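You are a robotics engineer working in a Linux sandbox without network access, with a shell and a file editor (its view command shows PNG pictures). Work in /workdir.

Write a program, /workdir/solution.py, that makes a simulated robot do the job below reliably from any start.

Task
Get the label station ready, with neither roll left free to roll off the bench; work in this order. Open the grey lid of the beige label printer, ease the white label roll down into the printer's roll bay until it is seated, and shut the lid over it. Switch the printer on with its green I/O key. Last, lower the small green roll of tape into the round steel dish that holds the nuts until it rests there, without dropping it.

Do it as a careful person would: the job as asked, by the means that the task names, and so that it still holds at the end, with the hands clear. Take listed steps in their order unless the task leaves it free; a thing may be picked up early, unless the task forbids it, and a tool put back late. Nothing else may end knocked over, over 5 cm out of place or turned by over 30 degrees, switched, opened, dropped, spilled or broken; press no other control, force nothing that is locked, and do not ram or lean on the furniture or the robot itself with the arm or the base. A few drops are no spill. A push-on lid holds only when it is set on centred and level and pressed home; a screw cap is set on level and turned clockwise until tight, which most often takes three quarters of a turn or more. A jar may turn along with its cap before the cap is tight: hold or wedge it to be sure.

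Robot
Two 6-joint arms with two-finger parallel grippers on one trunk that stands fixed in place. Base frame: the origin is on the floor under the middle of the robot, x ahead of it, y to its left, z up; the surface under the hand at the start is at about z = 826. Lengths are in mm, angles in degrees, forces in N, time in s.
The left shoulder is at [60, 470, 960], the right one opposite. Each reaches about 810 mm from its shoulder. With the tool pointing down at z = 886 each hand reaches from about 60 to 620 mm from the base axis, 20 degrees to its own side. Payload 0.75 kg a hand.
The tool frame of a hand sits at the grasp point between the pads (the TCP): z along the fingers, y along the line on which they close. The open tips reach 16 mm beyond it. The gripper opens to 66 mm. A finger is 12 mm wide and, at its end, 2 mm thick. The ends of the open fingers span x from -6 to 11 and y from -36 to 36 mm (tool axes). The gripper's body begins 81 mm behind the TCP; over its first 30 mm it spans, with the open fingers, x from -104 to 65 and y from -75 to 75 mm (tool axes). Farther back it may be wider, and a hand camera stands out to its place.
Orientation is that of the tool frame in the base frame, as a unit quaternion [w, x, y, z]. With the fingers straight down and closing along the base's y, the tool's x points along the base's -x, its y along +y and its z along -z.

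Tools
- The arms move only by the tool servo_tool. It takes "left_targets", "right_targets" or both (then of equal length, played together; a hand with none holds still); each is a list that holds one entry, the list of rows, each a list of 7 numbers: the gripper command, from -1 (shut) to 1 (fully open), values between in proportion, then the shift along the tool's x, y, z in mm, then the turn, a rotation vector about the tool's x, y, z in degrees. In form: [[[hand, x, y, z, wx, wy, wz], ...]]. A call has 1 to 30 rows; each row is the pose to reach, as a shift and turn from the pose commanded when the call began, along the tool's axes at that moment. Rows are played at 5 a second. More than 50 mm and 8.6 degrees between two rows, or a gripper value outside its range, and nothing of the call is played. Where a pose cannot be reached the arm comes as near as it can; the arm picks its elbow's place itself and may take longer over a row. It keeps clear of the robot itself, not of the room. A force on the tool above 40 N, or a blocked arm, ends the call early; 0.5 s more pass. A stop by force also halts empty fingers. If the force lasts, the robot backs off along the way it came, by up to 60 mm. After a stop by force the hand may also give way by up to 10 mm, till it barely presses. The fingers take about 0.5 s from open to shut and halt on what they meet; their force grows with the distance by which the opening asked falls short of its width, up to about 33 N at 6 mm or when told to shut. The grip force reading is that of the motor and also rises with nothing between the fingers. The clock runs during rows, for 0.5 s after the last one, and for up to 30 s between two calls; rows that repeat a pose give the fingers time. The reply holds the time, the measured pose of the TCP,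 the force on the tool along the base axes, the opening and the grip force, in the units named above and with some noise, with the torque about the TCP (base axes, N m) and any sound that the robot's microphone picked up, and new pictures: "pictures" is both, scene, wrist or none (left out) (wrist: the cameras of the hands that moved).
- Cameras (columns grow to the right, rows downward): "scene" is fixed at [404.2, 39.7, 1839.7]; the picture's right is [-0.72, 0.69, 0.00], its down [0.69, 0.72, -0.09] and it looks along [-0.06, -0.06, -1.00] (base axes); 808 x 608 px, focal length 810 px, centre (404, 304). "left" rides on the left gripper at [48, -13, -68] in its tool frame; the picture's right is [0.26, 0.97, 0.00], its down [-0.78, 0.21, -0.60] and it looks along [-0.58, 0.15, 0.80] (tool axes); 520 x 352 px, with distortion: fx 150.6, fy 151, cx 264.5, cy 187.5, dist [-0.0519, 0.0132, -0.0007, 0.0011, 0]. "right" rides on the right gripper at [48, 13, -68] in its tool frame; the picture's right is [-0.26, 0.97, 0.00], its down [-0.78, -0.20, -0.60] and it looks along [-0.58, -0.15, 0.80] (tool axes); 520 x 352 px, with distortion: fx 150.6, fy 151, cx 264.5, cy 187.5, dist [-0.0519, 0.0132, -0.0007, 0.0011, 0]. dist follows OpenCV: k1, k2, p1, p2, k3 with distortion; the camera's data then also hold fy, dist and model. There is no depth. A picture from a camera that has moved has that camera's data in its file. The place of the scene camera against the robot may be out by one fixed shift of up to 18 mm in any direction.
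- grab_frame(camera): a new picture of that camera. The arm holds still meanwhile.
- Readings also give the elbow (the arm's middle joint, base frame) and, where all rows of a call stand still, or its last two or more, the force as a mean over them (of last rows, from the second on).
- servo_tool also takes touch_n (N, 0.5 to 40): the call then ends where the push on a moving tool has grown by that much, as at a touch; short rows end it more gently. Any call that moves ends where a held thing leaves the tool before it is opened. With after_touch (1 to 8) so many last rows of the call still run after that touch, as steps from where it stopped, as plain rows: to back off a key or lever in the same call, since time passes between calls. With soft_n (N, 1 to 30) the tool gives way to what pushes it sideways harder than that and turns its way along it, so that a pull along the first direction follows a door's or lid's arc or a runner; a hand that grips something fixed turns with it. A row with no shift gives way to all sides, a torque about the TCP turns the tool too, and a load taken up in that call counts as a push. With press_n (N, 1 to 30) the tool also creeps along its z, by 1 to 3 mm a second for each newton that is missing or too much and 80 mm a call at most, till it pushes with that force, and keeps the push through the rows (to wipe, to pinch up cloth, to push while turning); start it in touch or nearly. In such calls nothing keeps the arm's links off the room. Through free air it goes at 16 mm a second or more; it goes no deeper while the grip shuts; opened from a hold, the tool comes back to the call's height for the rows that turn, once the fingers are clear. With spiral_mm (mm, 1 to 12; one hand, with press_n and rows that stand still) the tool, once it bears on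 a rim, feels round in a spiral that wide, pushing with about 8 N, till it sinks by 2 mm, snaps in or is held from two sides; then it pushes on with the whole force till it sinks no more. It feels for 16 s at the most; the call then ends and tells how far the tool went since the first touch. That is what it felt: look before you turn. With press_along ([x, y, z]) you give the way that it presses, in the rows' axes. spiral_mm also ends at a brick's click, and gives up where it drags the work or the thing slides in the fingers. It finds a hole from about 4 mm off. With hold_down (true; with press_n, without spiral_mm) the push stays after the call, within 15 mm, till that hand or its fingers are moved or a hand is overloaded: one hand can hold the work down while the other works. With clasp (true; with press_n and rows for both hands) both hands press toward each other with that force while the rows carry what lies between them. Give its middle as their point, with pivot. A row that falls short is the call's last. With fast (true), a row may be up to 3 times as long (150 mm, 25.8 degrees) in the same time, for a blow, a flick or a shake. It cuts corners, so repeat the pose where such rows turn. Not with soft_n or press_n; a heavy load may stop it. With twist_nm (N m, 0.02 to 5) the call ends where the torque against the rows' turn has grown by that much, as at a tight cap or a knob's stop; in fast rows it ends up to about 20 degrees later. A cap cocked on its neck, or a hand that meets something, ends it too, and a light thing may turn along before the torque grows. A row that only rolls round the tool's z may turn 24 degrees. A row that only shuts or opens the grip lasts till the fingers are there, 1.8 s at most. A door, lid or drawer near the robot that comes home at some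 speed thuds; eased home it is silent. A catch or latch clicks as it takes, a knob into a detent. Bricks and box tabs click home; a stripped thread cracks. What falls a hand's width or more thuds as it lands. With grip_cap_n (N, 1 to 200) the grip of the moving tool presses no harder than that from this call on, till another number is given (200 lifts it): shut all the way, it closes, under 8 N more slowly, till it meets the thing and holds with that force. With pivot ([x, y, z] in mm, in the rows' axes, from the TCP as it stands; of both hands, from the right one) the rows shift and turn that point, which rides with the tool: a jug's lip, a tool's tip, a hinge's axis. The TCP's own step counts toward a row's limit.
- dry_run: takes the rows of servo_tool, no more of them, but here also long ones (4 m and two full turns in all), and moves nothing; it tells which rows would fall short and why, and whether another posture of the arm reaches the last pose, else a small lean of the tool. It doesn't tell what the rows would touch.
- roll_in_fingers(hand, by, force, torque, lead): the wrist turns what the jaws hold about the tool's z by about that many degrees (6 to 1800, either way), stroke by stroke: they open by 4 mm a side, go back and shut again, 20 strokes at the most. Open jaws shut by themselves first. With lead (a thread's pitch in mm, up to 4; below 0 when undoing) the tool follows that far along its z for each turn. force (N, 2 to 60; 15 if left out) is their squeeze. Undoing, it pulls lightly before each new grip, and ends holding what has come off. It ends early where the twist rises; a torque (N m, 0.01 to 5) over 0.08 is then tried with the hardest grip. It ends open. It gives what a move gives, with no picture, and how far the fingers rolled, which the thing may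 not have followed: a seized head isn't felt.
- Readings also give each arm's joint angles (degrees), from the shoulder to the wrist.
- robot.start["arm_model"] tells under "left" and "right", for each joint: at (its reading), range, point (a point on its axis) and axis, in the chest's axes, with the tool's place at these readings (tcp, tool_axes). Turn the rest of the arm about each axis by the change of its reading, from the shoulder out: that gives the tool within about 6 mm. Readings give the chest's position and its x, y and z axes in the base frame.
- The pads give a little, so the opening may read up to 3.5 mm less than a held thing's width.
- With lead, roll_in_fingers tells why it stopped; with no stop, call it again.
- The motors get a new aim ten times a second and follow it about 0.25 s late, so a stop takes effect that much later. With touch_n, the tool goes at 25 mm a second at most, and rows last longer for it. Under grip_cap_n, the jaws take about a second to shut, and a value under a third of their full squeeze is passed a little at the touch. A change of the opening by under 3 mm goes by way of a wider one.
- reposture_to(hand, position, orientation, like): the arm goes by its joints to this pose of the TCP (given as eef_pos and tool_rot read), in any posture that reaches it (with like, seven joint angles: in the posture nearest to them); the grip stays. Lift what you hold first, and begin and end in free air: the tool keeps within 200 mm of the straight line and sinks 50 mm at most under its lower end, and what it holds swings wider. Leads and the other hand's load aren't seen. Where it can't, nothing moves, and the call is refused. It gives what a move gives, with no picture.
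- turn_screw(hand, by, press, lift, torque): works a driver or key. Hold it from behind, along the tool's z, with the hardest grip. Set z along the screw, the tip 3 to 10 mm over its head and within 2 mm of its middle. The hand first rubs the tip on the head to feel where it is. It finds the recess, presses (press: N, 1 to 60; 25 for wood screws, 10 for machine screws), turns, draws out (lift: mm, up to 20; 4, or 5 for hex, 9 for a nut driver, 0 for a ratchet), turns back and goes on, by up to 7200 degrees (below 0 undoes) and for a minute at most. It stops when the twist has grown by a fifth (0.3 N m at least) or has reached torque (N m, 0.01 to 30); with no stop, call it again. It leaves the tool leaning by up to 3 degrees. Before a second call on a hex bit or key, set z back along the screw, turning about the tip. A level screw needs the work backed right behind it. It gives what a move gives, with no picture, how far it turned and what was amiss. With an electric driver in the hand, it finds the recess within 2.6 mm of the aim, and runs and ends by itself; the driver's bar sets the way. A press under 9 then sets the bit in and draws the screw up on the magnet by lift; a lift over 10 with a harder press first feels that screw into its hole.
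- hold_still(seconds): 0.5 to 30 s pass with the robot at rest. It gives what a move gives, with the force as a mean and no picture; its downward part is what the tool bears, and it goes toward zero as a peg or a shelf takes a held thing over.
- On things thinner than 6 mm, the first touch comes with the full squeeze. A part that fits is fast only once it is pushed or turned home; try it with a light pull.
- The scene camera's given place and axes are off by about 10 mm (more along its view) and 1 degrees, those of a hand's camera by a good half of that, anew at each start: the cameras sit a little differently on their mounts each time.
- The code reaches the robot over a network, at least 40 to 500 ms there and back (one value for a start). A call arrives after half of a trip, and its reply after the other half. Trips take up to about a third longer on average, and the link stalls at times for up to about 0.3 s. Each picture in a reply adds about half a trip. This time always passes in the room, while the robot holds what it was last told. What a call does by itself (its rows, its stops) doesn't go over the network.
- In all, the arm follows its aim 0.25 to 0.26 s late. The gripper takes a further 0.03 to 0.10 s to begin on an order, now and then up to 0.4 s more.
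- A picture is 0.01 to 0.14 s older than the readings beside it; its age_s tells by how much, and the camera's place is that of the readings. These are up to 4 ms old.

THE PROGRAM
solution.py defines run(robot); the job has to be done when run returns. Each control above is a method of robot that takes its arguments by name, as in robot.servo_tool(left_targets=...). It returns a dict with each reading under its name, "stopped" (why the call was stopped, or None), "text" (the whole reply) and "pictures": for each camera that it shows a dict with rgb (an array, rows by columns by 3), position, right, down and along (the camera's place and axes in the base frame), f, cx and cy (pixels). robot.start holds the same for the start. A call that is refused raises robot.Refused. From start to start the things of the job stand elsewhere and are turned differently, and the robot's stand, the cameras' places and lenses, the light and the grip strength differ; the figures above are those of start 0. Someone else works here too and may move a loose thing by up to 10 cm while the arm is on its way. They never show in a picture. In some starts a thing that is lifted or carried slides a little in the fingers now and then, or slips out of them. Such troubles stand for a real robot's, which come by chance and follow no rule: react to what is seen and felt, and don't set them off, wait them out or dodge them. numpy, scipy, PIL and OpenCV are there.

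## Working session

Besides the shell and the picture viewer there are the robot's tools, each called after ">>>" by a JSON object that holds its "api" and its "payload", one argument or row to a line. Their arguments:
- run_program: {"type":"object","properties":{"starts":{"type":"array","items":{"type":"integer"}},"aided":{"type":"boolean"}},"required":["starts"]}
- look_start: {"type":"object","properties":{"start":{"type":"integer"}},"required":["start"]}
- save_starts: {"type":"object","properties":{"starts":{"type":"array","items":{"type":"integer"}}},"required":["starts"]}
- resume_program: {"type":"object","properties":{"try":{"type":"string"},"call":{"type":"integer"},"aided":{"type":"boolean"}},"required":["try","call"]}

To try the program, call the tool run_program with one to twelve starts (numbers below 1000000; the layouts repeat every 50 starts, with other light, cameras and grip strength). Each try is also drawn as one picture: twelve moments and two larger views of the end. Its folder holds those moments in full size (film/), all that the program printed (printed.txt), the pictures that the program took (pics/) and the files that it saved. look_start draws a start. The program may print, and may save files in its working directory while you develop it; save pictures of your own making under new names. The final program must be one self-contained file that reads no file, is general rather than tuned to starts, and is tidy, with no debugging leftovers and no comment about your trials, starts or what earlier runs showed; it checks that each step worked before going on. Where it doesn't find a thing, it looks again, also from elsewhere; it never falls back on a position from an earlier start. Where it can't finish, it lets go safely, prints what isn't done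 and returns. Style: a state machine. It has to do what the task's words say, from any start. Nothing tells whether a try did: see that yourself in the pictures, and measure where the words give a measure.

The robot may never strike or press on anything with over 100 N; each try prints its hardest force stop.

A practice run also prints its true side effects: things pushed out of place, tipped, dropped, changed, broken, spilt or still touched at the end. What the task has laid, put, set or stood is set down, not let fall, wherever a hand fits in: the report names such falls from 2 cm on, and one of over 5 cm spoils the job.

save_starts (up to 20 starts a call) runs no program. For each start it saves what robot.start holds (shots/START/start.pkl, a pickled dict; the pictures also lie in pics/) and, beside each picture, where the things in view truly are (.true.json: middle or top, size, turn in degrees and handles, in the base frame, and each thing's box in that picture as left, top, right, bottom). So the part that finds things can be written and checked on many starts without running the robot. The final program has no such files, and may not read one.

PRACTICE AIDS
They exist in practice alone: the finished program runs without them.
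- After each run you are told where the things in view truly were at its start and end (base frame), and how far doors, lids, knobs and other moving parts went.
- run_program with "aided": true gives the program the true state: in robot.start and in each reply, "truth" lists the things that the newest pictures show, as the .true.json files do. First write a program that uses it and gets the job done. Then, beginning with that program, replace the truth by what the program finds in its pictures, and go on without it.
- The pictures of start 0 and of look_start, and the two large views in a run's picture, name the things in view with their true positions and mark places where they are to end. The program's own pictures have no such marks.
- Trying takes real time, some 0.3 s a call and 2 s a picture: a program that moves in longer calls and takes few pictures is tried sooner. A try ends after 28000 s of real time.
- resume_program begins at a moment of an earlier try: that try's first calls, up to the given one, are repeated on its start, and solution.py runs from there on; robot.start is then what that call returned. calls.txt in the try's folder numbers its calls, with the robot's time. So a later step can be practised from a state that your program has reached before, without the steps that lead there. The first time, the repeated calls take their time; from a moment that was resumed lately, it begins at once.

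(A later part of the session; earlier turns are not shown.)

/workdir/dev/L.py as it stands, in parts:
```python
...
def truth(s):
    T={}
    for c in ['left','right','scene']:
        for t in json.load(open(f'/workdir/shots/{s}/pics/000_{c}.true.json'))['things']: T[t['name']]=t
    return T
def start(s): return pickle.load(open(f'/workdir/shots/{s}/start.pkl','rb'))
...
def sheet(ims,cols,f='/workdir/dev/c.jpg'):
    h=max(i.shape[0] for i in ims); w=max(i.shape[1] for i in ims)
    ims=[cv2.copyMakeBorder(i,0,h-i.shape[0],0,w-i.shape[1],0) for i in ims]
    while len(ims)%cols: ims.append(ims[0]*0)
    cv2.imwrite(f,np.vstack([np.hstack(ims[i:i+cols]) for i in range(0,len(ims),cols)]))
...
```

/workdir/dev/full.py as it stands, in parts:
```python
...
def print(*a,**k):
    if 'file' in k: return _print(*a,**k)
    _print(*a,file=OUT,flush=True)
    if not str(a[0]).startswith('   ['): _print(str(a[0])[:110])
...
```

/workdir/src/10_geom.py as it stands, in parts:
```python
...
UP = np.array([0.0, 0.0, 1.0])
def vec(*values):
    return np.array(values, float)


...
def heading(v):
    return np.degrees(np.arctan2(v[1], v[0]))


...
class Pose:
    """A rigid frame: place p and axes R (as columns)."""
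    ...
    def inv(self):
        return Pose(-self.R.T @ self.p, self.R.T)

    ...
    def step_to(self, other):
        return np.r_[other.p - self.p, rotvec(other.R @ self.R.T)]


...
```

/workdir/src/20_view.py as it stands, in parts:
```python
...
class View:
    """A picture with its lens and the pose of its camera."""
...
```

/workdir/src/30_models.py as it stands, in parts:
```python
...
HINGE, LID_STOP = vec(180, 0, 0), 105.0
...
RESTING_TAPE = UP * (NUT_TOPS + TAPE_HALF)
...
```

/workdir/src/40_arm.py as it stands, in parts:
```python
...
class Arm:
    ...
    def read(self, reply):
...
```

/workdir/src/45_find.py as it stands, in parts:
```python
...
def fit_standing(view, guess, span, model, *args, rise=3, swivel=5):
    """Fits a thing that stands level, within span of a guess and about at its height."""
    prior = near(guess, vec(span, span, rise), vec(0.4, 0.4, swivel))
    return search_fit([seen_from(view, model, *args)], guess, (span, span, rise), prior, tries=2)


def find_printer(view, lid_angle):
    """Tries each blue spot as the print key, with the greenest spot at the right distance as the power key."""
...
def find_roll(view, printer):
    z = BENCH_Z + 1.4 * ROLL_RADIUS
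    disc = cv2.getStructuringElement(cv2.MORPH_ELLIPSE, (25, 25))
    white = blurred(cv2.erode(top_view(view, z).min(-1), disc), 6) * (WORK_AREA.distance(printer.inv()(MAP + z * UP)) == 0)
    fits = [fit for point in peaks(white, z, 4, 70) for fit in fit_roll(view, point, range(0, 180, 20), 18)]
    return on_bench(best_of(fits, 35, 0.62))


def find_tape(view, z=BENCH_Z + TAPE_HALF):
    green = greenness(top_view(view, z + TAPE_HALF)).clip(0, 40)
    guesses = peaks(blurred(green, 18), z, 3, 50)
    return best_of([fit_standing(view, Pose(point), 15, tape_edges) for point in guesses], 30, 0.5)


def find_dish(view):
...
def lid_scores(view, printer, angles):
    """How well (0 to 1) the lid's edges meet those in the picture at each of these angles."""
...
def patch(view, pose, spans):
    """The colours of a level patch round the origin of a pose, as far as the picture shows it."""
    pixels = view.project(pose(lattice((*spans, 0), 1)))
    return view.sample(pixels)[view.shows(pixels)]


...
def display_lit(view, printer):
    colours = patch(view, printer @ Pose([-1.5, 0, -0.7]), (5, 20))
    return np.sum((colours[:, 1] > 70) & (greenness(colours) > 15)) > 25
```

```bash
cd /workdir; cat src/60_paths.py src/65_plans.py
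```

```text
# ---------------------------------------------------------------- paths of the hands


def camera_on(arm, target, axes, distance):
    """The tool pose with these axes whose camera has a target at this distance, just over the fingers."""
    return tool_at(target - distance * axes @ unit(vec(-0.15, 0, 1)), axes, arm.camera.p)


def vantage_points(arm, target, shapes):
    """Joint angles from which the hand's camera sees a target, each as unlike the ones before as can be."""
    poses = [camera_on(arm, target, pointing(arm.side * azimuth, dip, roll), distance)
             for azimuth in (10, 45, 80) for dip in (35, 55, 75) for roll in (-90, -30, 30, 90) for distance in (170, 210)]
    choice = [q for pose in poses for q in arm.postures(pose)
              if arm.margin([(pose, WIDE)], q, [BENCH]) > 12 and arm.clearance(q, WIDE, shapes) > 45]
    taken = []
    while choice:
        unlike = [min(np.abs(q - other).clip(0, 100).sum() for other in taken) if taken else -np.abs(q - arm.joints).sum()
                  for q in choice]
        taken.append(choice.pop(int(np.argmax(unlike))))
        yield taken[-1]


TAB_POINTS = vec(24, 0, 32) + lattice((8, 30, 3), 1)
TAB_SLACK, STAND_OFF = 11.0, 1.3


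def round_tab(printer, angle, style, off=0.0):
    """The left hand with a finger loosely on either side of the lid's tab, and its opening.

    style tells by how much the hand swings out in the middle of the arc, and swings in and dips at its top;
    off (0 to 1 and more) draws it away from the tab."""
    lid, share, (bulge, veer, dip) = printer @ lid_pose(angle), max(angle, 0) / LID_STOP, style
    z = printer.R @ pointing(-50 - bulge * np.sin(np.pi * share) + veer * share, 18 + dip * share)[:, 2]
    y = unit(np.cross(z, lid.R[:, 0]))
    pose = tool_at(lid([24, 6, 32]), np.column_stack([np.cross(y, z), y, z]))
    x, across, depth = (pose.inv()(lid(TAB_POINTS)) - vec(TIP_X, 0, TIP_Z)).T * vec(1, 1, -1)[:, None]
    across = across[(depth > 0) & (x < 7 + 0.21 * depth)]
    shift = y * (across.min() + across.max()) / 2 - 25 * off * (z + lid.R[:, 0])
    return pose.shifted(shift), min(np.ptp(across) + TAB_SLACK + 0.2 * angle * min(off, 1), WIDE)


def lid_arc(printer, start, end, style, pitch=3):
    return [round_tab(printer, angle, style) for angle in np.linspace(start, end, int(abs(end - start) / pitch) + 2)]


CORE_DEPTH, PAD_HEIGHT = 18.0, 7.2


def lower_tip_at(arm, point, axes, gap):
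    return tool_at(point, axes, vec(TIP_X - 1, arm.side * gap / 2, TIP_Z)), gap


def into_core(arm, roll, dip):
    """From a stand-off to where the lower finger is in a lying roll's core and the upper one over it."""
    axes = roll.R @ pointing(0, dip, -90 * arm.side)
    slope = np.radians(dip) - TOE_IN
    ahead, drop = CORE_DEPTH * np.cos(slope), CORE_DEPTH * np.sin(slope)
    mouth = max(drop - 7, 0)
    stops = [(-55, 70), (-40, 46), (-20, 4 + 2 * mouth), (0, mouth), (ahead, mouth - drop - 0.5)]
    return [lower_tip_at(arm, roll([along - ROLL_HALF, 0, up]), axes, WIDE) for along, up in stops]


def closing_on_wall(arm, roll, dip, pull=1.0):
    """The fingers close on the roll's wall, and follow it as it tilts over its far edge into line with them.
    With a pull of 1 they draw it back meanwhile, so that it leans on nothing beyond it."""
    axes = roll.R @ pointing(0, dip, -90 * arm.side)
    edge, path = vec(ROLL_HALF, 0, -ROLL_RADIUS), []
    for tilt in np.linspace(0, dip, 5):
        slope = np.radians(dip - tilt) - TOE_IN
        tip = vec(CORE_DEPTH * np.cos(slope) - ROLL_HALF, 0, min(PAD_HEIGHT - CORE_DEPTH * np.sin(slope), 10))
        gap = (ROLL_RADIUS - tip[2]) / np.cos(np.radians(dip - tilt))
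        drawn = edge - vec(pull * 2 * ROLL_RADIUS * np.sin(np.radians(tilt)), 0, 0)
        path.append(lower_tip_at(arm, roll(drawn + rot_y(tilt) @ (tip - edge)), axes, gap - (1 if tilt else -2)))
    return path


def shoving(roll, axes, azimuth, distance):
    """From a stand-off, the shut fingers come down beside the roll, push it this way, and go up again."""
    stops = [(-22, 110), (-22, 70), (-22, 20), (-22, -18), (distance - 7, -18), (distance - 22, -18), (distance - 22, 70)]
    return [(tool_at(roll.p + (along - ROLL_HALF) * level(azimuth) + up * UP, axes), SHUT) for along, up in stops]


PINCH_GAP = 29.0
BAY_TILT, RIM_ROOM = 13.0, 1.0


def pinched_roll(arm):
    """Where a pinched roll should be in the tool frame: x along its axis, z towards the fingers."""
    tip = vec(TIP_X - 1, arm.side * PINCH_GAP / 2, TIP_Z)
    axes = pointing(0, 0, -90 * arm.side).T
    return Pose(tip + axes @ vec(ROLL_HALF - CORE_DEPTH, 0, -8.7), axes)


def laying_down(arm, held, roll, dip):
    """The way to lay a held roll in this pose, to let go of it and to draw back."""
    closing = closing_on_wall(arm, roll.shifted(-UP), dip, pull=0)
    path = [(closing[-1][0].shifted(30 * UP), PINCH_GAP)] + closing[::-1] + into_core(arm, roll, dip)[::-1]
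    return [(pose @ pinched_roll(arm) @ held.inv(), gap) for pose, gap in path]


def on_rim(arm, pose, gap):
    """A pose in the printer's frame, moved up or down till its lower finger is just over the bay's side wall."""
    depth = np.arange(0, 70, 0.5)
    back = pose(np.vstack([np.column_stack([x, arm.side * (gap / 2 + 3.2 + 0.38 * depth), TIP_Z - depth])
                           for x in (7.8 + 0.23 * depth, -1.5 - 0.35 * depth)]))
    return pose.shifted(UP * (RIM_ROOM - back[np.abs(back[:, 1] + 56 * arm.side) < 9, 2].min()))


def into_bay(arm, held):
    """In the printer's frame, the hand that holds the roll as deep in the bay as it can: crosswise, with
    its far end tilted down."""
    roll = Pose([BAY_X - 7, 3 * arm.side, 0], rot_z(90 * arm.side) @ rot_y(BAY_TILT))
    return on_rim(arm, roll @ held.inv(), PINCH_GAP)


def letting_down(arm, start):
    """In the printer's frame: the fingers open, and the lower one dips over the wall and draws out of the
    core, so that the roll slides down it."""
    tip = start(vec(TIP_X - 1, arm.side * PINCH_GAP / 2, TIP_Z))
    upright = pointing(90 * arm.side, 30, -90 * arm.side)
    stages = [(start.R, 0, PINCH_GAP), (start.R, 0, PINCH_GAP + 5)]
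    stages += [(turn(share * rotvec(upright @ start.R.T)) @ start.R, 3 * share, PINCH_GAP + 5 + 22 * share)
               for share in (0.25, 0.5, 0.75, 1)]
    stages += [(pointing(90 * arm.side, dip, -90 * arm.side), drawn, WIDE)
               for dip, drawn in ((38, 5), (46, 8), (54, 12), (60, 16), (60, 20), (58, 27))]
    poses = [lower_tip_at(arm, vec(tip[0], tip[1] - drawn * arm.side, 0), axes, gap) for axes, drawn, gap in stages]
    return [(on_rim(arm, pose, gap), gap) for pose, gap in poses]


def onto_point(point, axes):
    """Shut fingers over a point, close over it, and on it with their lowest corner."""
    corner = vec(TIP_X, 0, TIP_Z) - 3 * np.r_[unit(axes[2, :2]), 0]
    return [(tool_at(point + height * UP, axes, corner), SHUT) for height in (40, 8, 0)]


TAPE_GAP, TAPE_WIDE = 16.5, 34.0
OVER_DISH = 48.0


def onto_tape(tape, axes, hand):
    """From a stand-off, one finger goes into the tape's hole and one beside it, and they close on its wall.
    hand is 1 where the tape's middle is to lie towards the tool's +y, else -1."""
    outward, ahead = -hand * axes[:, 1], axes[:, 2] * vec(1, 1, 0)
    stops = [(21, 85, TAPE_WIDE), (21, 50, TAPE_WIDE), (21, TAPE_HALF + 12, TAPE_WIDE), (21, -3, TAPE_WIDE), (22.3, -3, TAPE_GAP + 3)]
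    return [(tool_at(tape.p + radius * outward + height * UP + 6 * ahead, axes), gap) for radius, height, gap in stops]


# ---------------------------------------------------------------- choosing how to do a step


def choose(plans, shapes, enough=12):
    """Takes the plan (cost, arm, path, details) with the best margin for its cost.
    Returns the joint angles to begin it with, and its details."""
    best = None
    for cost, arm, path, details in sorted(plans, key=lambda plan: plan[0]):
        if best and enough - cost <= best[0]:
            break
        margin, joints = arm.rate(path, shapes)
        if margin > 2 and (not best or min(margin, enough) - cost > best[0]):
            best = min(margin, enough) - cost, joints, details
    if not best:
        raise Trouble("the hand cannot get there")
    return best[1:]


def plan_lid(world, arm, end):
    printer, start, plans = world.printer, world.lid_angle, []
    for style in product(range(-20, 35, 4), (0, 10, 20), (10, 20)):
        off_start, off_end = (round_tab(printer, angle, style, STAND_OFF) for angle in (start, end))
        cost = np.abs(style - vec(12, 0, 10)).sum() / 6
        plans.append((cost, arm, [off_start, *lid_arc(printer, start, end, style, 8), off_end], style))
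    return choose(plans, world.shapes("lid", "printer"))


def ways_in(roll, steepest):
    """The ways to pinch a roll: its pose with x leading into the core, and the hand's dip against that."""
    if tilt_of(roll) > 15:
        spins = range(0, 360, 20) if upright(roll) else (0, -20, 20)
        return [(high_end_first(roll) @ Pose(R=turn([spin, 0, 0])), 0) for spin in spins]
    return [(way, dip) for way in (roll, roll @ END_FOR_END) for dip in range(20, steepest + 1, 5)]


def pinching(arm, way, dip):
    return into_core(arm, way, dip) + closing_on_wall(arm, way, dip)[::2]


def suits(world, arm, roll):
    """Whether this arm can pinch a roll in this pose with ease."""
    return any(arm.rate(pinching(arm, *way), world.shapes("roll"))[0] > 13 for way in ways_in(roll, 30))


def steepness(dip):
    """What it costs to go into the core at this dip: the steeper, the less room the finger has there."""
    return max(dip - 20, 0) ** 2 / 80


def plan_pinch(world, arms, roll):
    """A pinch on the roll; by the left hand if that can be, since that one loads the printer."""
    plans = [(steepness(dip) + 6 * (arm.side > 0), arm, pinching(arm, way, dip), (arm, way, dip))
             for arm in arms for way, dip in ways_in(roll, 45)]
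    return choose(plans, world.shapes("roll"))


def plan_shove(world, arms):
    """A push that brings the lying roll to where a hand can get at its core."""
    roll, plans = world.roll, []
    for quarter, distance in product(range(4), (25, 50, 75)):
        azimuth = heading(roll.R[:, 0]) + 90 * quarter
        goal = roll.shifted(distance * level(azimuth))
        outline = np.linspace(*Drum(goal @ LYING, ROLL_RADIUS, ROLL_HALF).corners().reshape(2, -1, 3), 5)
        room = min(shape.distance(outline).min() for shape in world.shapes("roll", "bench"))
        if room < 8 or world.printer.inv()(goal.p)[0] < BENCH_EDGE + 45:
            continue
        aims = [pointing(azimuth, dip, twist) for dip in (55, 70) for twist in range(0, 360, 45)]
        aims += [pointing(twist, 90) for twist in range(0, 360, 20) if quarter % 2]
        with suppress(Trouble):
            cost = steepness(plan_pinch(world, arms, goal)[1][2]) + distance / 25
            plans += [(cost, arm, shoving(roll, axes, azimuth, distance), (arm, axes, azimuth, distance))
                      for arm, axes in product(arms, aims)]
    return choose(plans, world.shapes("roll"))


def plan_handover(world, arm, held, taker):
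    """A way to lay the held roll down close by, in a pose that suits the other arm."""
    now = arm.pose @ held
    spots = lattice((140, 140, 0), 35) + vec(*now.p[:2], BENCH_Z + ROLL_RADIUS)
    inside = world.printer.inv()(spots)[:, 0] - BENCH_EDGE
    room = np.min([shape.distance(spots) for shape in world.shapes("roll", "bench")], 0)
    costs = np.linalg.norm(spots - now.p, axis=1) + 2 * np.maximum(100 - inside, 0) + 2 * np.maximum(90 - room, 0)
    free = (inside > 60) & (room > 68)
    choice = [(cost + 1.5 * abs(yaw - heading(now.R[:, 0])), yaw, *spot)
              for yaw in range(-60, 165, 15) for cost, spot in zip(costs[free], spots[free])]
    for _, yaw, *spot in sorted(choice):
        roll = Pose(spot, rot_z(yaw))
        for dip in (20, 30) if suits(world, taker, roll) else ():
            margin, joints = arm.rate(laying_down(arm, held, roll, dip), world.shapes("roll"))
            if margin > 10:
                return joints, (roll, dip)
    raise Trouble("there is no room to lay the label roll down")


def plan_bay(world, arm, held):
    """The joint angles with which the held roll hangs over the bay."""
    deepest = into_bay(arm, held)
    path = [(deepest.shifted(75 * UP), PINCH_GAP)] + letting_down(arm, deepest)
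    plan = 0, arm, [(world.printer @ pose, gap) for pose, gap in path], None
    return choose([plan], world.shapes("printer", "lid", "roll"))[0]


def plan_press(world, arm, point):
    plans = []
    for azimuth, dip, twist in product(range(-80, 1, 20), (55, 65, 75, 85), (-90, 0, 90)):
        axes = pointing(azimuth, dip, twist)
        plans.append((abs(dip - 75) / 10 + abs(twist) / 90, arm, onto_point(point, axes), axes))
    return choose(plans, world.shapes("printer", "roll"))


def plan_dish(world, arm, held):
    """The way to set the held tape level on the nuts."""
    plans = []
    for yaw in range(-180, 180, 15):
        pose = Pose(world.dish(RESTING_TAPE), rot_z(yaw)) @ held.inv()
        turning = np.linalg.norm(rotvec(pose.R @ arm.pose.R.T))
        plans.append((turning / 15, arm, [(pose.shifted(rise * UP), TAPE_WIDE) for rise in (OVER_DISH, 0)], yaw))
    return choose(plans, world.shapes("dish", "tape"))


def plan_tape(world, arms):
    """A grip on the tape with which the hand also gets down into the dish."""
    plans, resting = [], Pose(world.dish(RESTING_TAPE))
    for arm, dip, hand in product(arms, range(85, 45, -5), (-1, 1)):
        grips = [pointing(arm.side * azimuth, dip) for azimuth in range(-30, 121, 15)]
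        at_dish = max(arm.rate(onto_tape(resting, axes, hand)[2:], world.shapes("dish", "tape"))[0] for axes in grips)
        cost = (85 - dip) / 8 + max(12 - at_dish, 0) + 3 * (arm.side < 0)
        plans += [(cost + abs(heading(axes[:, 2]) - 40 * arm.side) / 30, arm, onto_tape(world.tape, axes, hand), (arm, axes, hand))
                  for axes in grips if at_dish > 3]
    return choose(plans, world.shapes("tape"))
```

```bash
cd /workdir; ls shots | sort -n | tr '\n' ' '; nproc; python - <<'E'
exec(open('dev/L.py').read())
T=truth(100)
for k,v in T.items(): print(k,v)
E
cat dev/t6.py | head -50; cat dev/t44.py; cat dev/t42.py; ls /tmp/lidv.pkl
```

```text
0 1 2 3 4 5 6 7 8 9 10 11 12 13 14 15 16 17 18 19 100 101 102 103 104 105 106 107 108 109 110 111 112 113 114 115 116 117 118 119 150 151 152 153 154 155 156 157 158 159 160 161 162 163 164 165 166 167 168 169 200 201 202 203 204 205 206 207 208 209 210 211 212 213 214 215 216 217 218 219 2
printer lid {'name': 'printer lid', 'centre': [507.0, 45.0, 928.0], 'handles': [[427.0, 45.0, 933.0]], 'moves': 'turns', 'axis': [0.0, 1.0, 0.0], 'pivot': [585.0, 45.0, 903.0], 'now': -0.0, 'shut_open': [0.0, 105.0], 'box': [431, 213, 534, 326]}
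label roll {'name': 'label roll', 'centre': [345.0, -96.0, 864.0], 'size': [80.0, 76.0, 76.0], 'yaw': -116.0, 'tilt': 0, 'foot_top_z': [826.0, 902.0], 'box': [553, 350, 628, 423]}
printer power key {'name': 'printer power key', 'centre': [405.0, 85.0, 901.0], 'handles': [[405.0, 85.0, 903.0]], 'moves': 'slides', 'axis': [0.0, 0.0, -1.0], 'now': -0.0, 'shut_open': [0.0, 2.0], 'box': [451, 337, 464, 350]}
insulating tape {'name': 'insulating tape', 'centre': [364.0, -301.0, 835.0], 'size': [62.0, 62.0, 19.0], 'yaw': 36.0, 'tilt': 0, 'foot_top_z': [826.0, 845.0], 'box': [703, 349, 752, 395]}
parts dish {'name': 'parts dish', 'top': [540.0, -160.0, 840.0], 'size': [94.0, 94.0], 'yaw': -90.0}
print key {'name': 'print key', 'centre': [405.0, 5.0, 901.0], 'handles': [[405.0, 5.0, 903.0]], 'moves': 'slides', 'axis': [0.0, 0.0, -1.0], 'now': -0.0, 'shut_open': [0.0, 2.0], 'box': [507, 332, 523, 348]}
nut {'name': 'nut', 'centre': [570.0, -149.0, 844.0], 'size': [19.0, 16.0, 8.0], 'yaw': -44.0, 'tilt': 0, 'foot_top_z': [840.0, 848.0], 'box': [593, 242, 607, 255]}
steel parts dish {'name': 'steel parts dish', 'centre': [540.0, -160.0, 847.0], 'size': [150.0, 146.0, 42.0], 'yaw': -90.0, 'tilt': 0, 'foot_top_z': [826.0, 868.0], 'box': [563, 214, 665, 306]}
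label printer {'name': 'label printer', 'centre': [467.0, 45.0, 864.0], 'size': [130.0, 236.0, 77.0], 'yaw': -90.0, 'tilt': 0, 'foot_top_z': [826.0, 903.0], 'box': [430, 240, 534, 387]}
exec(open('dev/L.py').read())
import time
from multiprocessing import Pool
cv2.setNumThreads(1)
_b=best_of
def best_of(f,p,sh):
    r=sorted([round(x.fitting/max(x.tried,p),2) for x in f])[::-1]; info.append(r[:4]); return _b(f,p,sh)
def one(s):
    global info; info=[]
    T=truth(s); v=View(start(s)['pictures']['scene']); t=time.time(); TP=Pose(np.array(T['printer lid']['pivot'])-HINGE)
    P=find_printer(v,0)
    o=f'{s} P {None if P is None else np.round(TP.step_to(P)[[0,1,2,5]],1)} {info[-1][:2]}'
    if P is not None: v.pose=TP@P.inv()@v.pose
    r=find_roll(v); t_=T['label roll']
    o+=f" | R {None if r is None else (np.round(r.p-t_['centre']),round((heading(r.R[:,0])-t_['yaw']+90)%180-90),round(r.R[2,0]))} {info[-1]}"
    r=find_tape(v); o+=f" | T {None if r is None else np.round(r.p-T['insulating tape']['centre'])} {info[-1][:2]}"
    r=find_dish(v); o+=f" | D {None if r is None else np.round(r.p-T['parts dish']['top']-28*UP)} {info[-1][:2]} {time.time()-t:.1f}"
    return o
with Pool(4) as p: print('\n'.join(p.map(one,range(20))))
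exec(open('dev/L.py').read())
D=pickle.load(open('/tmp/lidv.pkl','rb')); o={'open':[], 'shut':[], 'above':[]}
for run,i,s,cam,t,*va,P in D:
    v=mkview(*va); P=Pose(*P)
    if cam=='scene': o['above'].append((round(t),int(lid_from_above(v,P,92)),int(lid_from_above(v,P,0))))
    elif s=='review': continue
    elif t>20: o['open'].append([int(lid_near(v,P,e)-round(t)) for e in(86,92,100)])
    else: o['shut'].append(int(lid_near(v,printer_near(v,P,0),0)))
for k in o: print(k,o[k])
for run in cal_runs():
    for i,s,cam,v,rp,P in looks(run):
        if s=='set_tape' and cam!='scene':
            known=P@Pose([135,-205,-35]); known=Pose(vec(*known.p[:2],868)); t=Pose(rp.T['insulating tape']['centre']).shifted(P.p-rp.printer().p)
            v.hide(Drum(t,TAPE_RADIUS,TAPE_HALF).corners(),3); r=[]
            for mix in (GREY,ANY):
                f=fit_standing(v,known,15,dish_edges,mix); r.append(f'{f.fitting}/{f.tried} {np.round(f.pose.p-known.p,1)}')
            f=fit_standing(v,known.shifted(vec(40,30,0)),15,dish_edges,ANY); g=fit_standing(v,known.shifted(vec(-35,30,0)),15,dish_edges,ANY)
            print(run,cam,*r,'wrong',round(f.fitting/max(f.tried,1),2),round(g.fitting/max(g.tried,1),2))
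exec(open('dev/L.py').read())
out=[]
for run in cal_runs():
    for i,s,cam,v,rp,P in looks(run):
        t=rp.T['printer lid']['now']
        if (s in('open_lid','shut_lid') and cam=='left') or (s=='review' and t>20):
            out.append((run,i,s,cam,t,v.rgb.astype(np.uint8),v.hidden,v.focal,v.centre,v.dist,(v.pose.p,v.pose.R),(P.p,P.R)))
pickle.dump(out,open('/tmp/lidv.pkl','wb')); print(len(out))
/tmp/lidv.pkl
```

```bash
cd /workdir; cat > dev/t50.py <<'E'
exec(open('dev/L.py').read())
import time
from multiprocessing import Pool
cv2.setNumThreads(1)
_b=best_of
def best_of(f,p,sh):
    r=sorted([round(x.fitting/max(x.tried,p),2) for x in f])[::-1]; info.append(r[:4]); return _b(f,p,sh)
def ratio(view, printer, centre, spans):
    part, panel = (patch(view, printer @ Pose(at), size) for at, size in ((centre, spans), (vec(-14, 0, -1), (1, 50))))
    return round(float(np.median(part)/np.median(panel)),2)
def one(s):
    global info; info=[]
    T=truth(s); v=View(start(s)['pictures']['scene']); t=time.time(); TP=Pose(np.array(T['printer lid']['pivot'])-HINGE)
    P=find_printer(v,0)
    o=f'{s} P {None if P is None else np.round(TP.step_to(P)[[0,1,2,5]])} {info[-1][:2]}'
    if P is not None: v.pose=TP@P.inv()@v.pose
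    r=find_roll(v,TP); t_=T['label roll']
    o+=f" | R {None if r is None else (np.round(r.p-t_['centre'])[:2],round((heading(r.R[:,0])-t_['yaw']+90)%180-90))} {info[-1][0]}"
    r=find_tape(v); o+=f" | T {None if r is None else np.round(r.p-T['insulating tape']['centre'])} {info[-1][:2]}"
    r=find_dish(v); o+=f" | D {None if r is None else np.round(r.p-T['parts dish']['top']-28*UP)[:2]} {info[-1][0]}"
    if r is not None:
        f=fit_standing(v, Pose(r(RESTING_TAPE)), 39, tape_edges, rise=6); o+=f' in {f.fitting}'
    sc=lid_scores(v,TP,np.arange(0,40,2)); ag=np.arange(0,40,2)[sc>sc.max()-.05]
    o+=f" | lid {[ratio(v,TP,vec(100,y,-1),(35,2)) for y in (-54,54)]} {ag.min()}..{ag.max()} lit {display_lit(v,TP)}"
    return o
ss=[int(a) for a in sys.argv[1:]] or sorted(int(d.split('/')[-1]) for d in glob.glob('/workdir/shots/*') if int(d.split('/')[-1])>=100)
with Pool(2) as p: print('\n'.join(p.map(one,ss)))
E
time python dev/t50.py | sed 's/np.float64//g; s/array//g; s/  */ /g'
```

```text
100 P [ 5. -27. 20. -0.] [0.97, 0.22] | R (([ 1., -1.]), 0) 0.82 | T [-0. -2. 2.] [0.95, 0.95] | D [ 1. -2.] 0.93 in 0 | lid [0.49, 0.38] 0..0 lit False
101 P [ 8. -20. 6. 1.] [0.97, 0.34] | R (([0., 1.]), 0) 0.79 | T [-1. -0. 1.] [0.82, 0.82] | D [-1. 0.] 1.0 in 0 | lid [0.45, 0.34] 0..2 lit False
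102 P [ -1. -12. 24. -0.] [0.97, 0.21] | R (([ 1., -1.]), 0) 1.0 | T [-0. -1. 0.] [1.0, 0.16] | D [ 0. -0.] 0.97 in 0 | lid [0.4, 0.36] 0..0 lit False
103 P [-7. 7. 19. -1.] [0.87, 0.24] | R (([1., 0.]), 0) 0.81 | T [1. 1. 1.] [0.96, 0.23] | D [1. 1.] 1.0 in 0 | lid [0.46, 0.39] 0..2 lit False
104 P [ -8. -19. 19. -0.] [0.89, 0.23] | R (([0., 0.]), 0) 0.82 | T [-0. -0. -0.] [1.0, 0.26] | D [0. 1.] 1.0 in 0 | lid [0.53, 0.39] 0..0 lit False
105 P [-12. -11. 7. 1.] [0.95, 0.22] | R (([ 0., -0.]), 0) 0.82 | T [-0. -2. 0.] [0.97, 0.44] | D [0. 0.] 1.0 in 0 | lid [0.44, 0.37] 0..2 lit False
106 P [25. 10. 3. 0.] [0.86, 0.2] | R (([ 1., -0.]), 0) 0.88 | T [ 2. -1. 0.] [0.97, 0.96] | D [1. 0.] 1.0 in 0 | lid [1.57, 0.97] 0..0 lit False
107 P [-12. 37. 20. -1.] [0.99, 0.21] | R (([-1., 2.]), 0) 1.0 | T [-2. 3. 0.] [0.89, 0.39] | D [-1. -1.] 0.96 in 0 | lid [0.47, 0.46] 0..2 lit False
108 P [-16. -0. 4. 1.] [1.0, 0.25] | R (([0., 0.]), 0) 0.92 | T [-0. 0. 0.] [0.89, 0.89] | D [-0. -0.] 0.97 in 0 | lid [0.43, 0.27] 0..2 lit False
109 P [-7. 22. 14. 1.] [0.95, 0.38] | R (([-1., 2.]), 0) 1.0 | T [-1. 2. -0.] [0.99, 0.99] | D [-1. -0.] 0.82 in 0 | lid [0.53, 0.41] 0..0 lit False
110 P [10. 7. -0. -0.] [0.98, 0.19] | R (([1., 1.]), 0) 0.79 | T [1. 0. 0.] [0.86, 0.3] | D [1. 1.] 1.0 in 0 | lid [0.51, 0.45] 0..2 lit False
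111 P [30. 13. 7. -1.] [0.98, 0.2] | R (([ 1., -0.]), 0) 1.0 | T [ 1. -0. -0.] [0.99, 0.17] | D [1. 0.] 1.0 in 0 | lid [0.41, 0.36] 0..0 lit False
112 P [19. -3. 18. 0.] [0.93, 0.2] | R (([ 1., -1.]), 0) 0.78 | T [ 2. -0. 2.] [1.0, 0.25] | D [1. 0.] 1.0 in 0 | lid [0.37, 0.43] 0..0 lit False
113 P [-11. 7. 5. 1.] [0.89, 0.24] | R None 0.51 | T [-1. 0. 0.] [0.86, 0.11] | D [-1. 1.] 1.0 in 0 | lid [0.47, 0.31] 0..2 lit False
114 P [31. -2. 3. -0.] [0.98, 0.24] | R (([2., 1.]), 0) 0.9 | T [2. 1. 0.] [0.85, 0.09] | D [1. 1.] 1.0 in 0 | lid [0.49, 0.37] 0..0 lit False
115 P [ 3. -14. 31. -1.] [0.98, 0.16] | R (([0., 0.]), 0) 1.0 | T [1. 0. 1.] [0.88, 0.39] | D [-0. 0.] 1.0 in 0 | lid [0.51, 0.41] 0..2 lit False
116 P [ -4. -15. -7. -0.] [0.76, 0.17] | R (([ 1., -0.]), 0) 0.91 | T [ 2. -1. 0.] [0.89, 0.89] | D [1. 0.] 1.0 in 0 | lid [1.56, 0.86] 0..4 lit False
117 P [ 6. 13. -3. -0.] [0.98, 0.23] | R None 0.51 | T [-0. -0. -0.] [1.0, 0.23] | D [0. 1.] 1.0 in 0 | lid [0.5, 0.42] 0..0 lit False
118 P [20. -8. 5. 1.] [0.94, 0.24] | R (([1., 1.]), 0) 0.96 | T [ 0. 0. -0.] [0.94, 0.44] | D [-1. -0.] 1.0 in 0 | lid [0.53, 0.43] 0..2 lit False
119 P [ -2. -22. 17. 0.] [0.97, 0.19] | R (([0., 0.]), 0) 0.82 | T [-1. -1. 1.] [1.0, 1.0] | D [-0. -0.] 1.0 in 0 | lid [0.39, 0.39] 0..0 lit False
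150 P [ 4. -7. -3. 0.] [0.99, 0.23] | R (([1., 0.]), 0) 0.85 | T [ 1. -1. 0.] [0.6, 0.24] | D [1. 0.] 1.0 in 0 | lid [0.45, 0.4] 0..0 lit False
151 P [ 4. -8. 14. 0.] [0.89, 0.19] | R (([ 1., -0.]), 0) 0.93 | T [ 2. -1. 2.] [1.0, 0.24] | D [1. 0.] 1.0 in 0 | lid [0.48, 0.37] 0..0 lit False
152 P [3. 0. 2. 0.] [0.98, 0.23] | R (([1., 0.]), 0) 0.99 | T [ 1. -1. -0.] [0.97, 0.97] | D [0. 0.] 1.0 in 0 | lid [0.45, 0.37] 0..0 lit False
153 P [-4. 9. 5. -1.] [0.96, 0.17] | R (([1., 0.]), 0) 0.84 | T [2. 1. 0.] [0.86, 0.86] | D [1. 1.] 0.99 in 0 | lid [0.48, 0.34] 0..0 lit False
154 P [-12. -1. 13. 0.] [0.97, 0.18] | R (([ 1., -1.]), 1) 0.81 | T [ 2. -1. 0.] [1.0, 0.2] | D [1. 0.] 1.0 in 0 | lid [0.44, 0.33] 0..0 lit False
155 P [ 8. -1. 12. 0.] [0.93, 0.34] | R (([0., 1.]), 0) 0.84 | T [1. 0. 0.] [0.88, 0.62] | D [-0. 0.] 1.0 in 0 | lid [0.56, 0.42] 0..2 lit False
156 P [ 3. -4. 10. 0.] [0.96, 0.24] | R (([1., 0.]), 0) 0.76 | T [1. 1. 0.] [1.0, 1.0] | D [1. 1.] 1.0 in 0 | lid [0.42, 0.35] 0..2 lit False
157 P [-2. -2. 14. 1.] [0.88, 0.23] | R (([-1., 2.]), -1) 0.99 | T [-1. -1. -0.] [0.91, 0.9] | D [-0. -1.] 0.99 in 0 | lid [0.43, 0.17] 0..0 lit False
158 P [-19. -10. 10. 0.] [0.97, 0.19] | R (([ 1., -0.]), 0) 0.92 | T [ 2. -0. 1.] [1.0, 1.0] | D [0. 0.] 1.0 in 0 | lid [0.44, 0.29] 0..0 lit False
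159 P [-6. 1. 5. 0.] [0.94, 0.14] | R (([0., 0.]), 0) 0.98 | T [-1. -1. 1.] [0.94, 0.42] | D [-0. 0.] 1.0 in 0 | lid [0.48, 0.41] 0..4 lit False
160 P [-0. 4. 23. -0.] [0.98, 0.2] | R (([1., 0.]), 0) 0.82 | T [ 1. -1. 0.] [0.88, 0.17] | D [1. 0.] 1.0 in 0 | lid [0.42, 0.38] 0..0 lit False
161 P [ 3. -1. 4. -0.] [0.95, 0.19] | R (([1., 0.]), 0) 0.92 | T [-0. -1. 1.] [0.86, 0.86] | D [0. 0.] 1.0 in 0 | lid [0.51, 0.4] 0..4 lit False
162 P [-2. 13. 13. 1.] [0.83, 0.17] | R (([0., 2.]), 0) 0.86 | T [-2. 1. 1.] [0.88, 0.36] | D [-2. -1.] 0.99 in 0 | lid [0.54, 0.47] 2..4 lit False
163 P [ 3. -28. 14. 0.] [0.98, 0.23] | R (([ 1., -0.]), 0) 0.89 | T [ 0. -1. 1.] [0.94, 0.94] | D [1. 0.] 1.0 in 0 | lid [0.46, 0.32] 0..4 lit False
164 P [ 9. 10. 26. -0.] [0.85, 0.15] | R (([1., 1.]), 0) 0.89 | T [-0. 1. 1.] [0.81, 0.44] | D [-0. 0.] 1.0 in 0 | lid [0.65, 0.45] 2..2 lit False
165 P [-12. 3. 15. -0.] [0.97, 0.18] | R (([ 0., -0.]), 0) 0.99 | T [1. 0. 2.] [1.0, 0.25] | D [0. 0.] 1.0 in 0 | lid [0.44, 0.39] 0..0 lit False
166 P [ 30. -18. 16. -0.] [0.98, 0.16] | R (([ 1., -1.]), 0) 0.96 | T [-0. -0. 2.] [1.0, 0.21] | D [ 0. -0.] 1.0 in 0 | lid [0.32, 0.37] 0..0 lit False
167 P None [0.25, 0.24] | R (([4., 1.]), 2) 0.65 | T [5. 0. 2.] [0.94, 0.86] | D [10. 8.] 0.72 in 0 | lid [2.5, 1.6] 10..12 lit False
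168 P [ 2. -8. -2. -0.] [0.95, 0.26] | R (([1., 1.]), 0) 0.96 | T [1. 0. 0.] [0.76, 0.24] | D [1. 0.] 1.0 in 0 | lid [0.42, 0.39] 0..2 lit False
169 P [22. -2. 19. -1.] [0.95, 0.2] | R (([1., 1.]), 0) 0.83 | T [1. 0. 2.] [1.0, 1.0] | D [0. 0.] 1.0 in 0 | lid [0.42, 0.38] 0..0 lit False
200 P [ 7. -14. 25. 0.] [0.98, 0.16] | R (([-0., 1.]), 0) 0.85 | T [-1. 1. 0.] [0.96, 0.4] | D [-1. -1.] 1.0 in 0 | lid [0.73, 0.62] 0..2 lit False
201 P [ 2. 11. 2. -1.] [0.98, 0.22] | R (([ 0., -1.]), 0) 0.91 | T [-0. 1. 2.] [0.95, 0.24] | D [0. 1.] 1.0 in 0 | lid [0.5, 0.44] 0..0 lit False
202 P [ 4. 2. 13. -0.] [0.98, 0.2] | R (([ 1., -0.]), 0) 0.82 | T [ 1. -1. -0.] [0.9, 0.56] | D [1. 0.] 1.0 in 0 | lid [0.45, 0.37] 0..0 lit False
203 P [-1. 23. 9. -1.] [0.98, 0.24] | R (([ 1., -1.]), 0) 0.9 | T [ 0. -0. 0.] [1.0, 1.0] | D [0. 0.] 0.97 in 6 | lid [0.29, 0.36] 0..0 lit False
204 P [ 3. -10. 4. -1.] [0.95, 0.28] | R (([ 1., -0.]), 1) 0.99 | T [ 3. -0. 1.] [0.96, 0.96] | D [1. 1.] 1.0 in 0 | lid [0.43, 0.35] 0..0 lit False
205 P [14. 15. 14. -0.] [0.95, 0.23] | R (([ 1., -0.]), 1) 0.9 | T [ 0. -0. 0.] [0.86, 0.86] | D [0. 0.] 0.99 in 0 | lid [0.51, 0.35] 0..0 lit False
206 P [-15. -5. 35. 0.] [0.98, 0.21] | R (([1., 0.]), 0) 0.82 | T [1. 0. 1.] [0.85, 0.2] | D [0. 0.] 1.0 in 0 | lid [0.42, 0.32] 0..0 lit False
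207 P [-11. -9. 1. 0.] [0.97, 0.2] | R (([0., 3.]), 0) 1.0 | T [-1. 3. 0.] [0.84, 0.41] | D [-1. 1.] 1.0 in 0 | lid [0.44, 0.4] 0..2 lit False
208 P [-10. -20. 10. -0.] [0.93, 0.18] | R (([ 1., -1.]), 0) 0.91 | T [2. 0. 2.] [1.0, 0.16] | D [0. 0.] 0.99 in 0 | lid [0.35, 0.28] 0..2 lit False
209 P [-2. 2. 28. -0.] [0.98, 0.21] | R (([ 0., -0.]), 0) 0.99 | T [ 0. -1. 0.] [0.65, 0.2] | D [0. 0.] 1.0 in 0 | lid [0.46, 0.39] 0..0 lit False
210 P [-14. -6. 11. 0.] [0.9, 0.2] | R (([0., 1.]), 0) 0.88 | T [-2. 0. 1.] [0.99, 0.38] | D [-1. -0.] 1.0 in 0 | lid [0.63, 0.44] 0..4 lit False
211 P [-11. -1. 13. -0.] [0.98, 0.25] | R (([1., 0.]), 0) 0.99 | T [ 0. -1. -1.] [0.85, 0.84] | D [0. 0.] 1.0 in 0 | lid [0.43, 0.38] 0..0 lit False
212 P [10. 19. 19. -1.] [0.98, 0.19] | R (([ 1., -0.]), 0) 0.91 | T [1. 0. 2.] [1.0, 0.21] | D [1. 0.] 1.0 in 0 | lid [0.41, 0.35] 0..0 lit False
213 P [-30. -12. 10. -0.] [0.97, 0.18] | R (([ 0., -0.]), 0) 0.99 | T [2. 0. 2.] [1.0, 1.0] | D [1. 1.] 0.99 in 0 | lid [0.32, 0.36] 0..0 lit False
214 P [ 8. -29. 30. 1.] [0.95, 0.19] | R (([1., 0.]), 0) 0.71 | T [ 1. -0. 1.] [1.0, 0.23] | D [1. 1.] 1.0 in 0 | lid [0.46, 0.41] 0..0 lit False
215 P [11. 22. 4. 1.] [0.91, 0.24] | R (([-0., 1.]), 0) 0.95 | T [-2. 1. -0.] [0.97, 0.97] | D [-1. -1.] 1.0 in 0 | lid [0.56, 0.5] 0..0 lit False
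216 P [-10. -2. 2. -1.] [0.98, 0.21] | R (([ 0., -0.]), 0) 0.89 | T [-1. -1. 0.] [0.94, 0.26] | D [-0. 0.] 1.0 in 0 | lid [0.41, 0.45] 0..0 lit False
217 P [ -1. -16. -16. 1.] [0.91, 0.25] | R (([0., 1.]), 0) 0.97 | T [-0. 2. 0.] [0.89, 0.88] | D [-1. -0.] 0.96 in 0 | lid [0.39, 0.38] 0..0 lit False
218 P [-28. 3. -12. -0.] [0.89, 0.21] | R (([ 1., -1.]), 0) 0.82 | T [1. 1. 2.] [1.0, 1.0] | D [1. 0.] 0.99 in 0 | lid [0.32, 0.35] 0..2 lit False
219 P [20. 29. 2. -0.] [0.95, 0.18] | R (([1., 0.]), 0) 0.97 | T [2. 1. 1.] [1.0, 1.0] | D [1. 1.] 1.0 in 0 | lid [0.43, 0.38] 0..0 lit False
real	3m25.834s
user	6m22.884s
sys	0m7.660s
```

```bash
cd /workdir; python - <<'E'
exec(open('dev/L.py').read())
ims=[]
for s in (106,116,167,200,113,117):
    rgb=start(s)['pictures']['scene']['rgb']
    im=np.ascontiguousarray(rgb[120:560,300:808,::-1]); cv2.putText(im,str(s),(5,16),0,.6,(0,255,255),2); ims.append(im)
sheet(ims,3)
E
```

```text
(no output)
```

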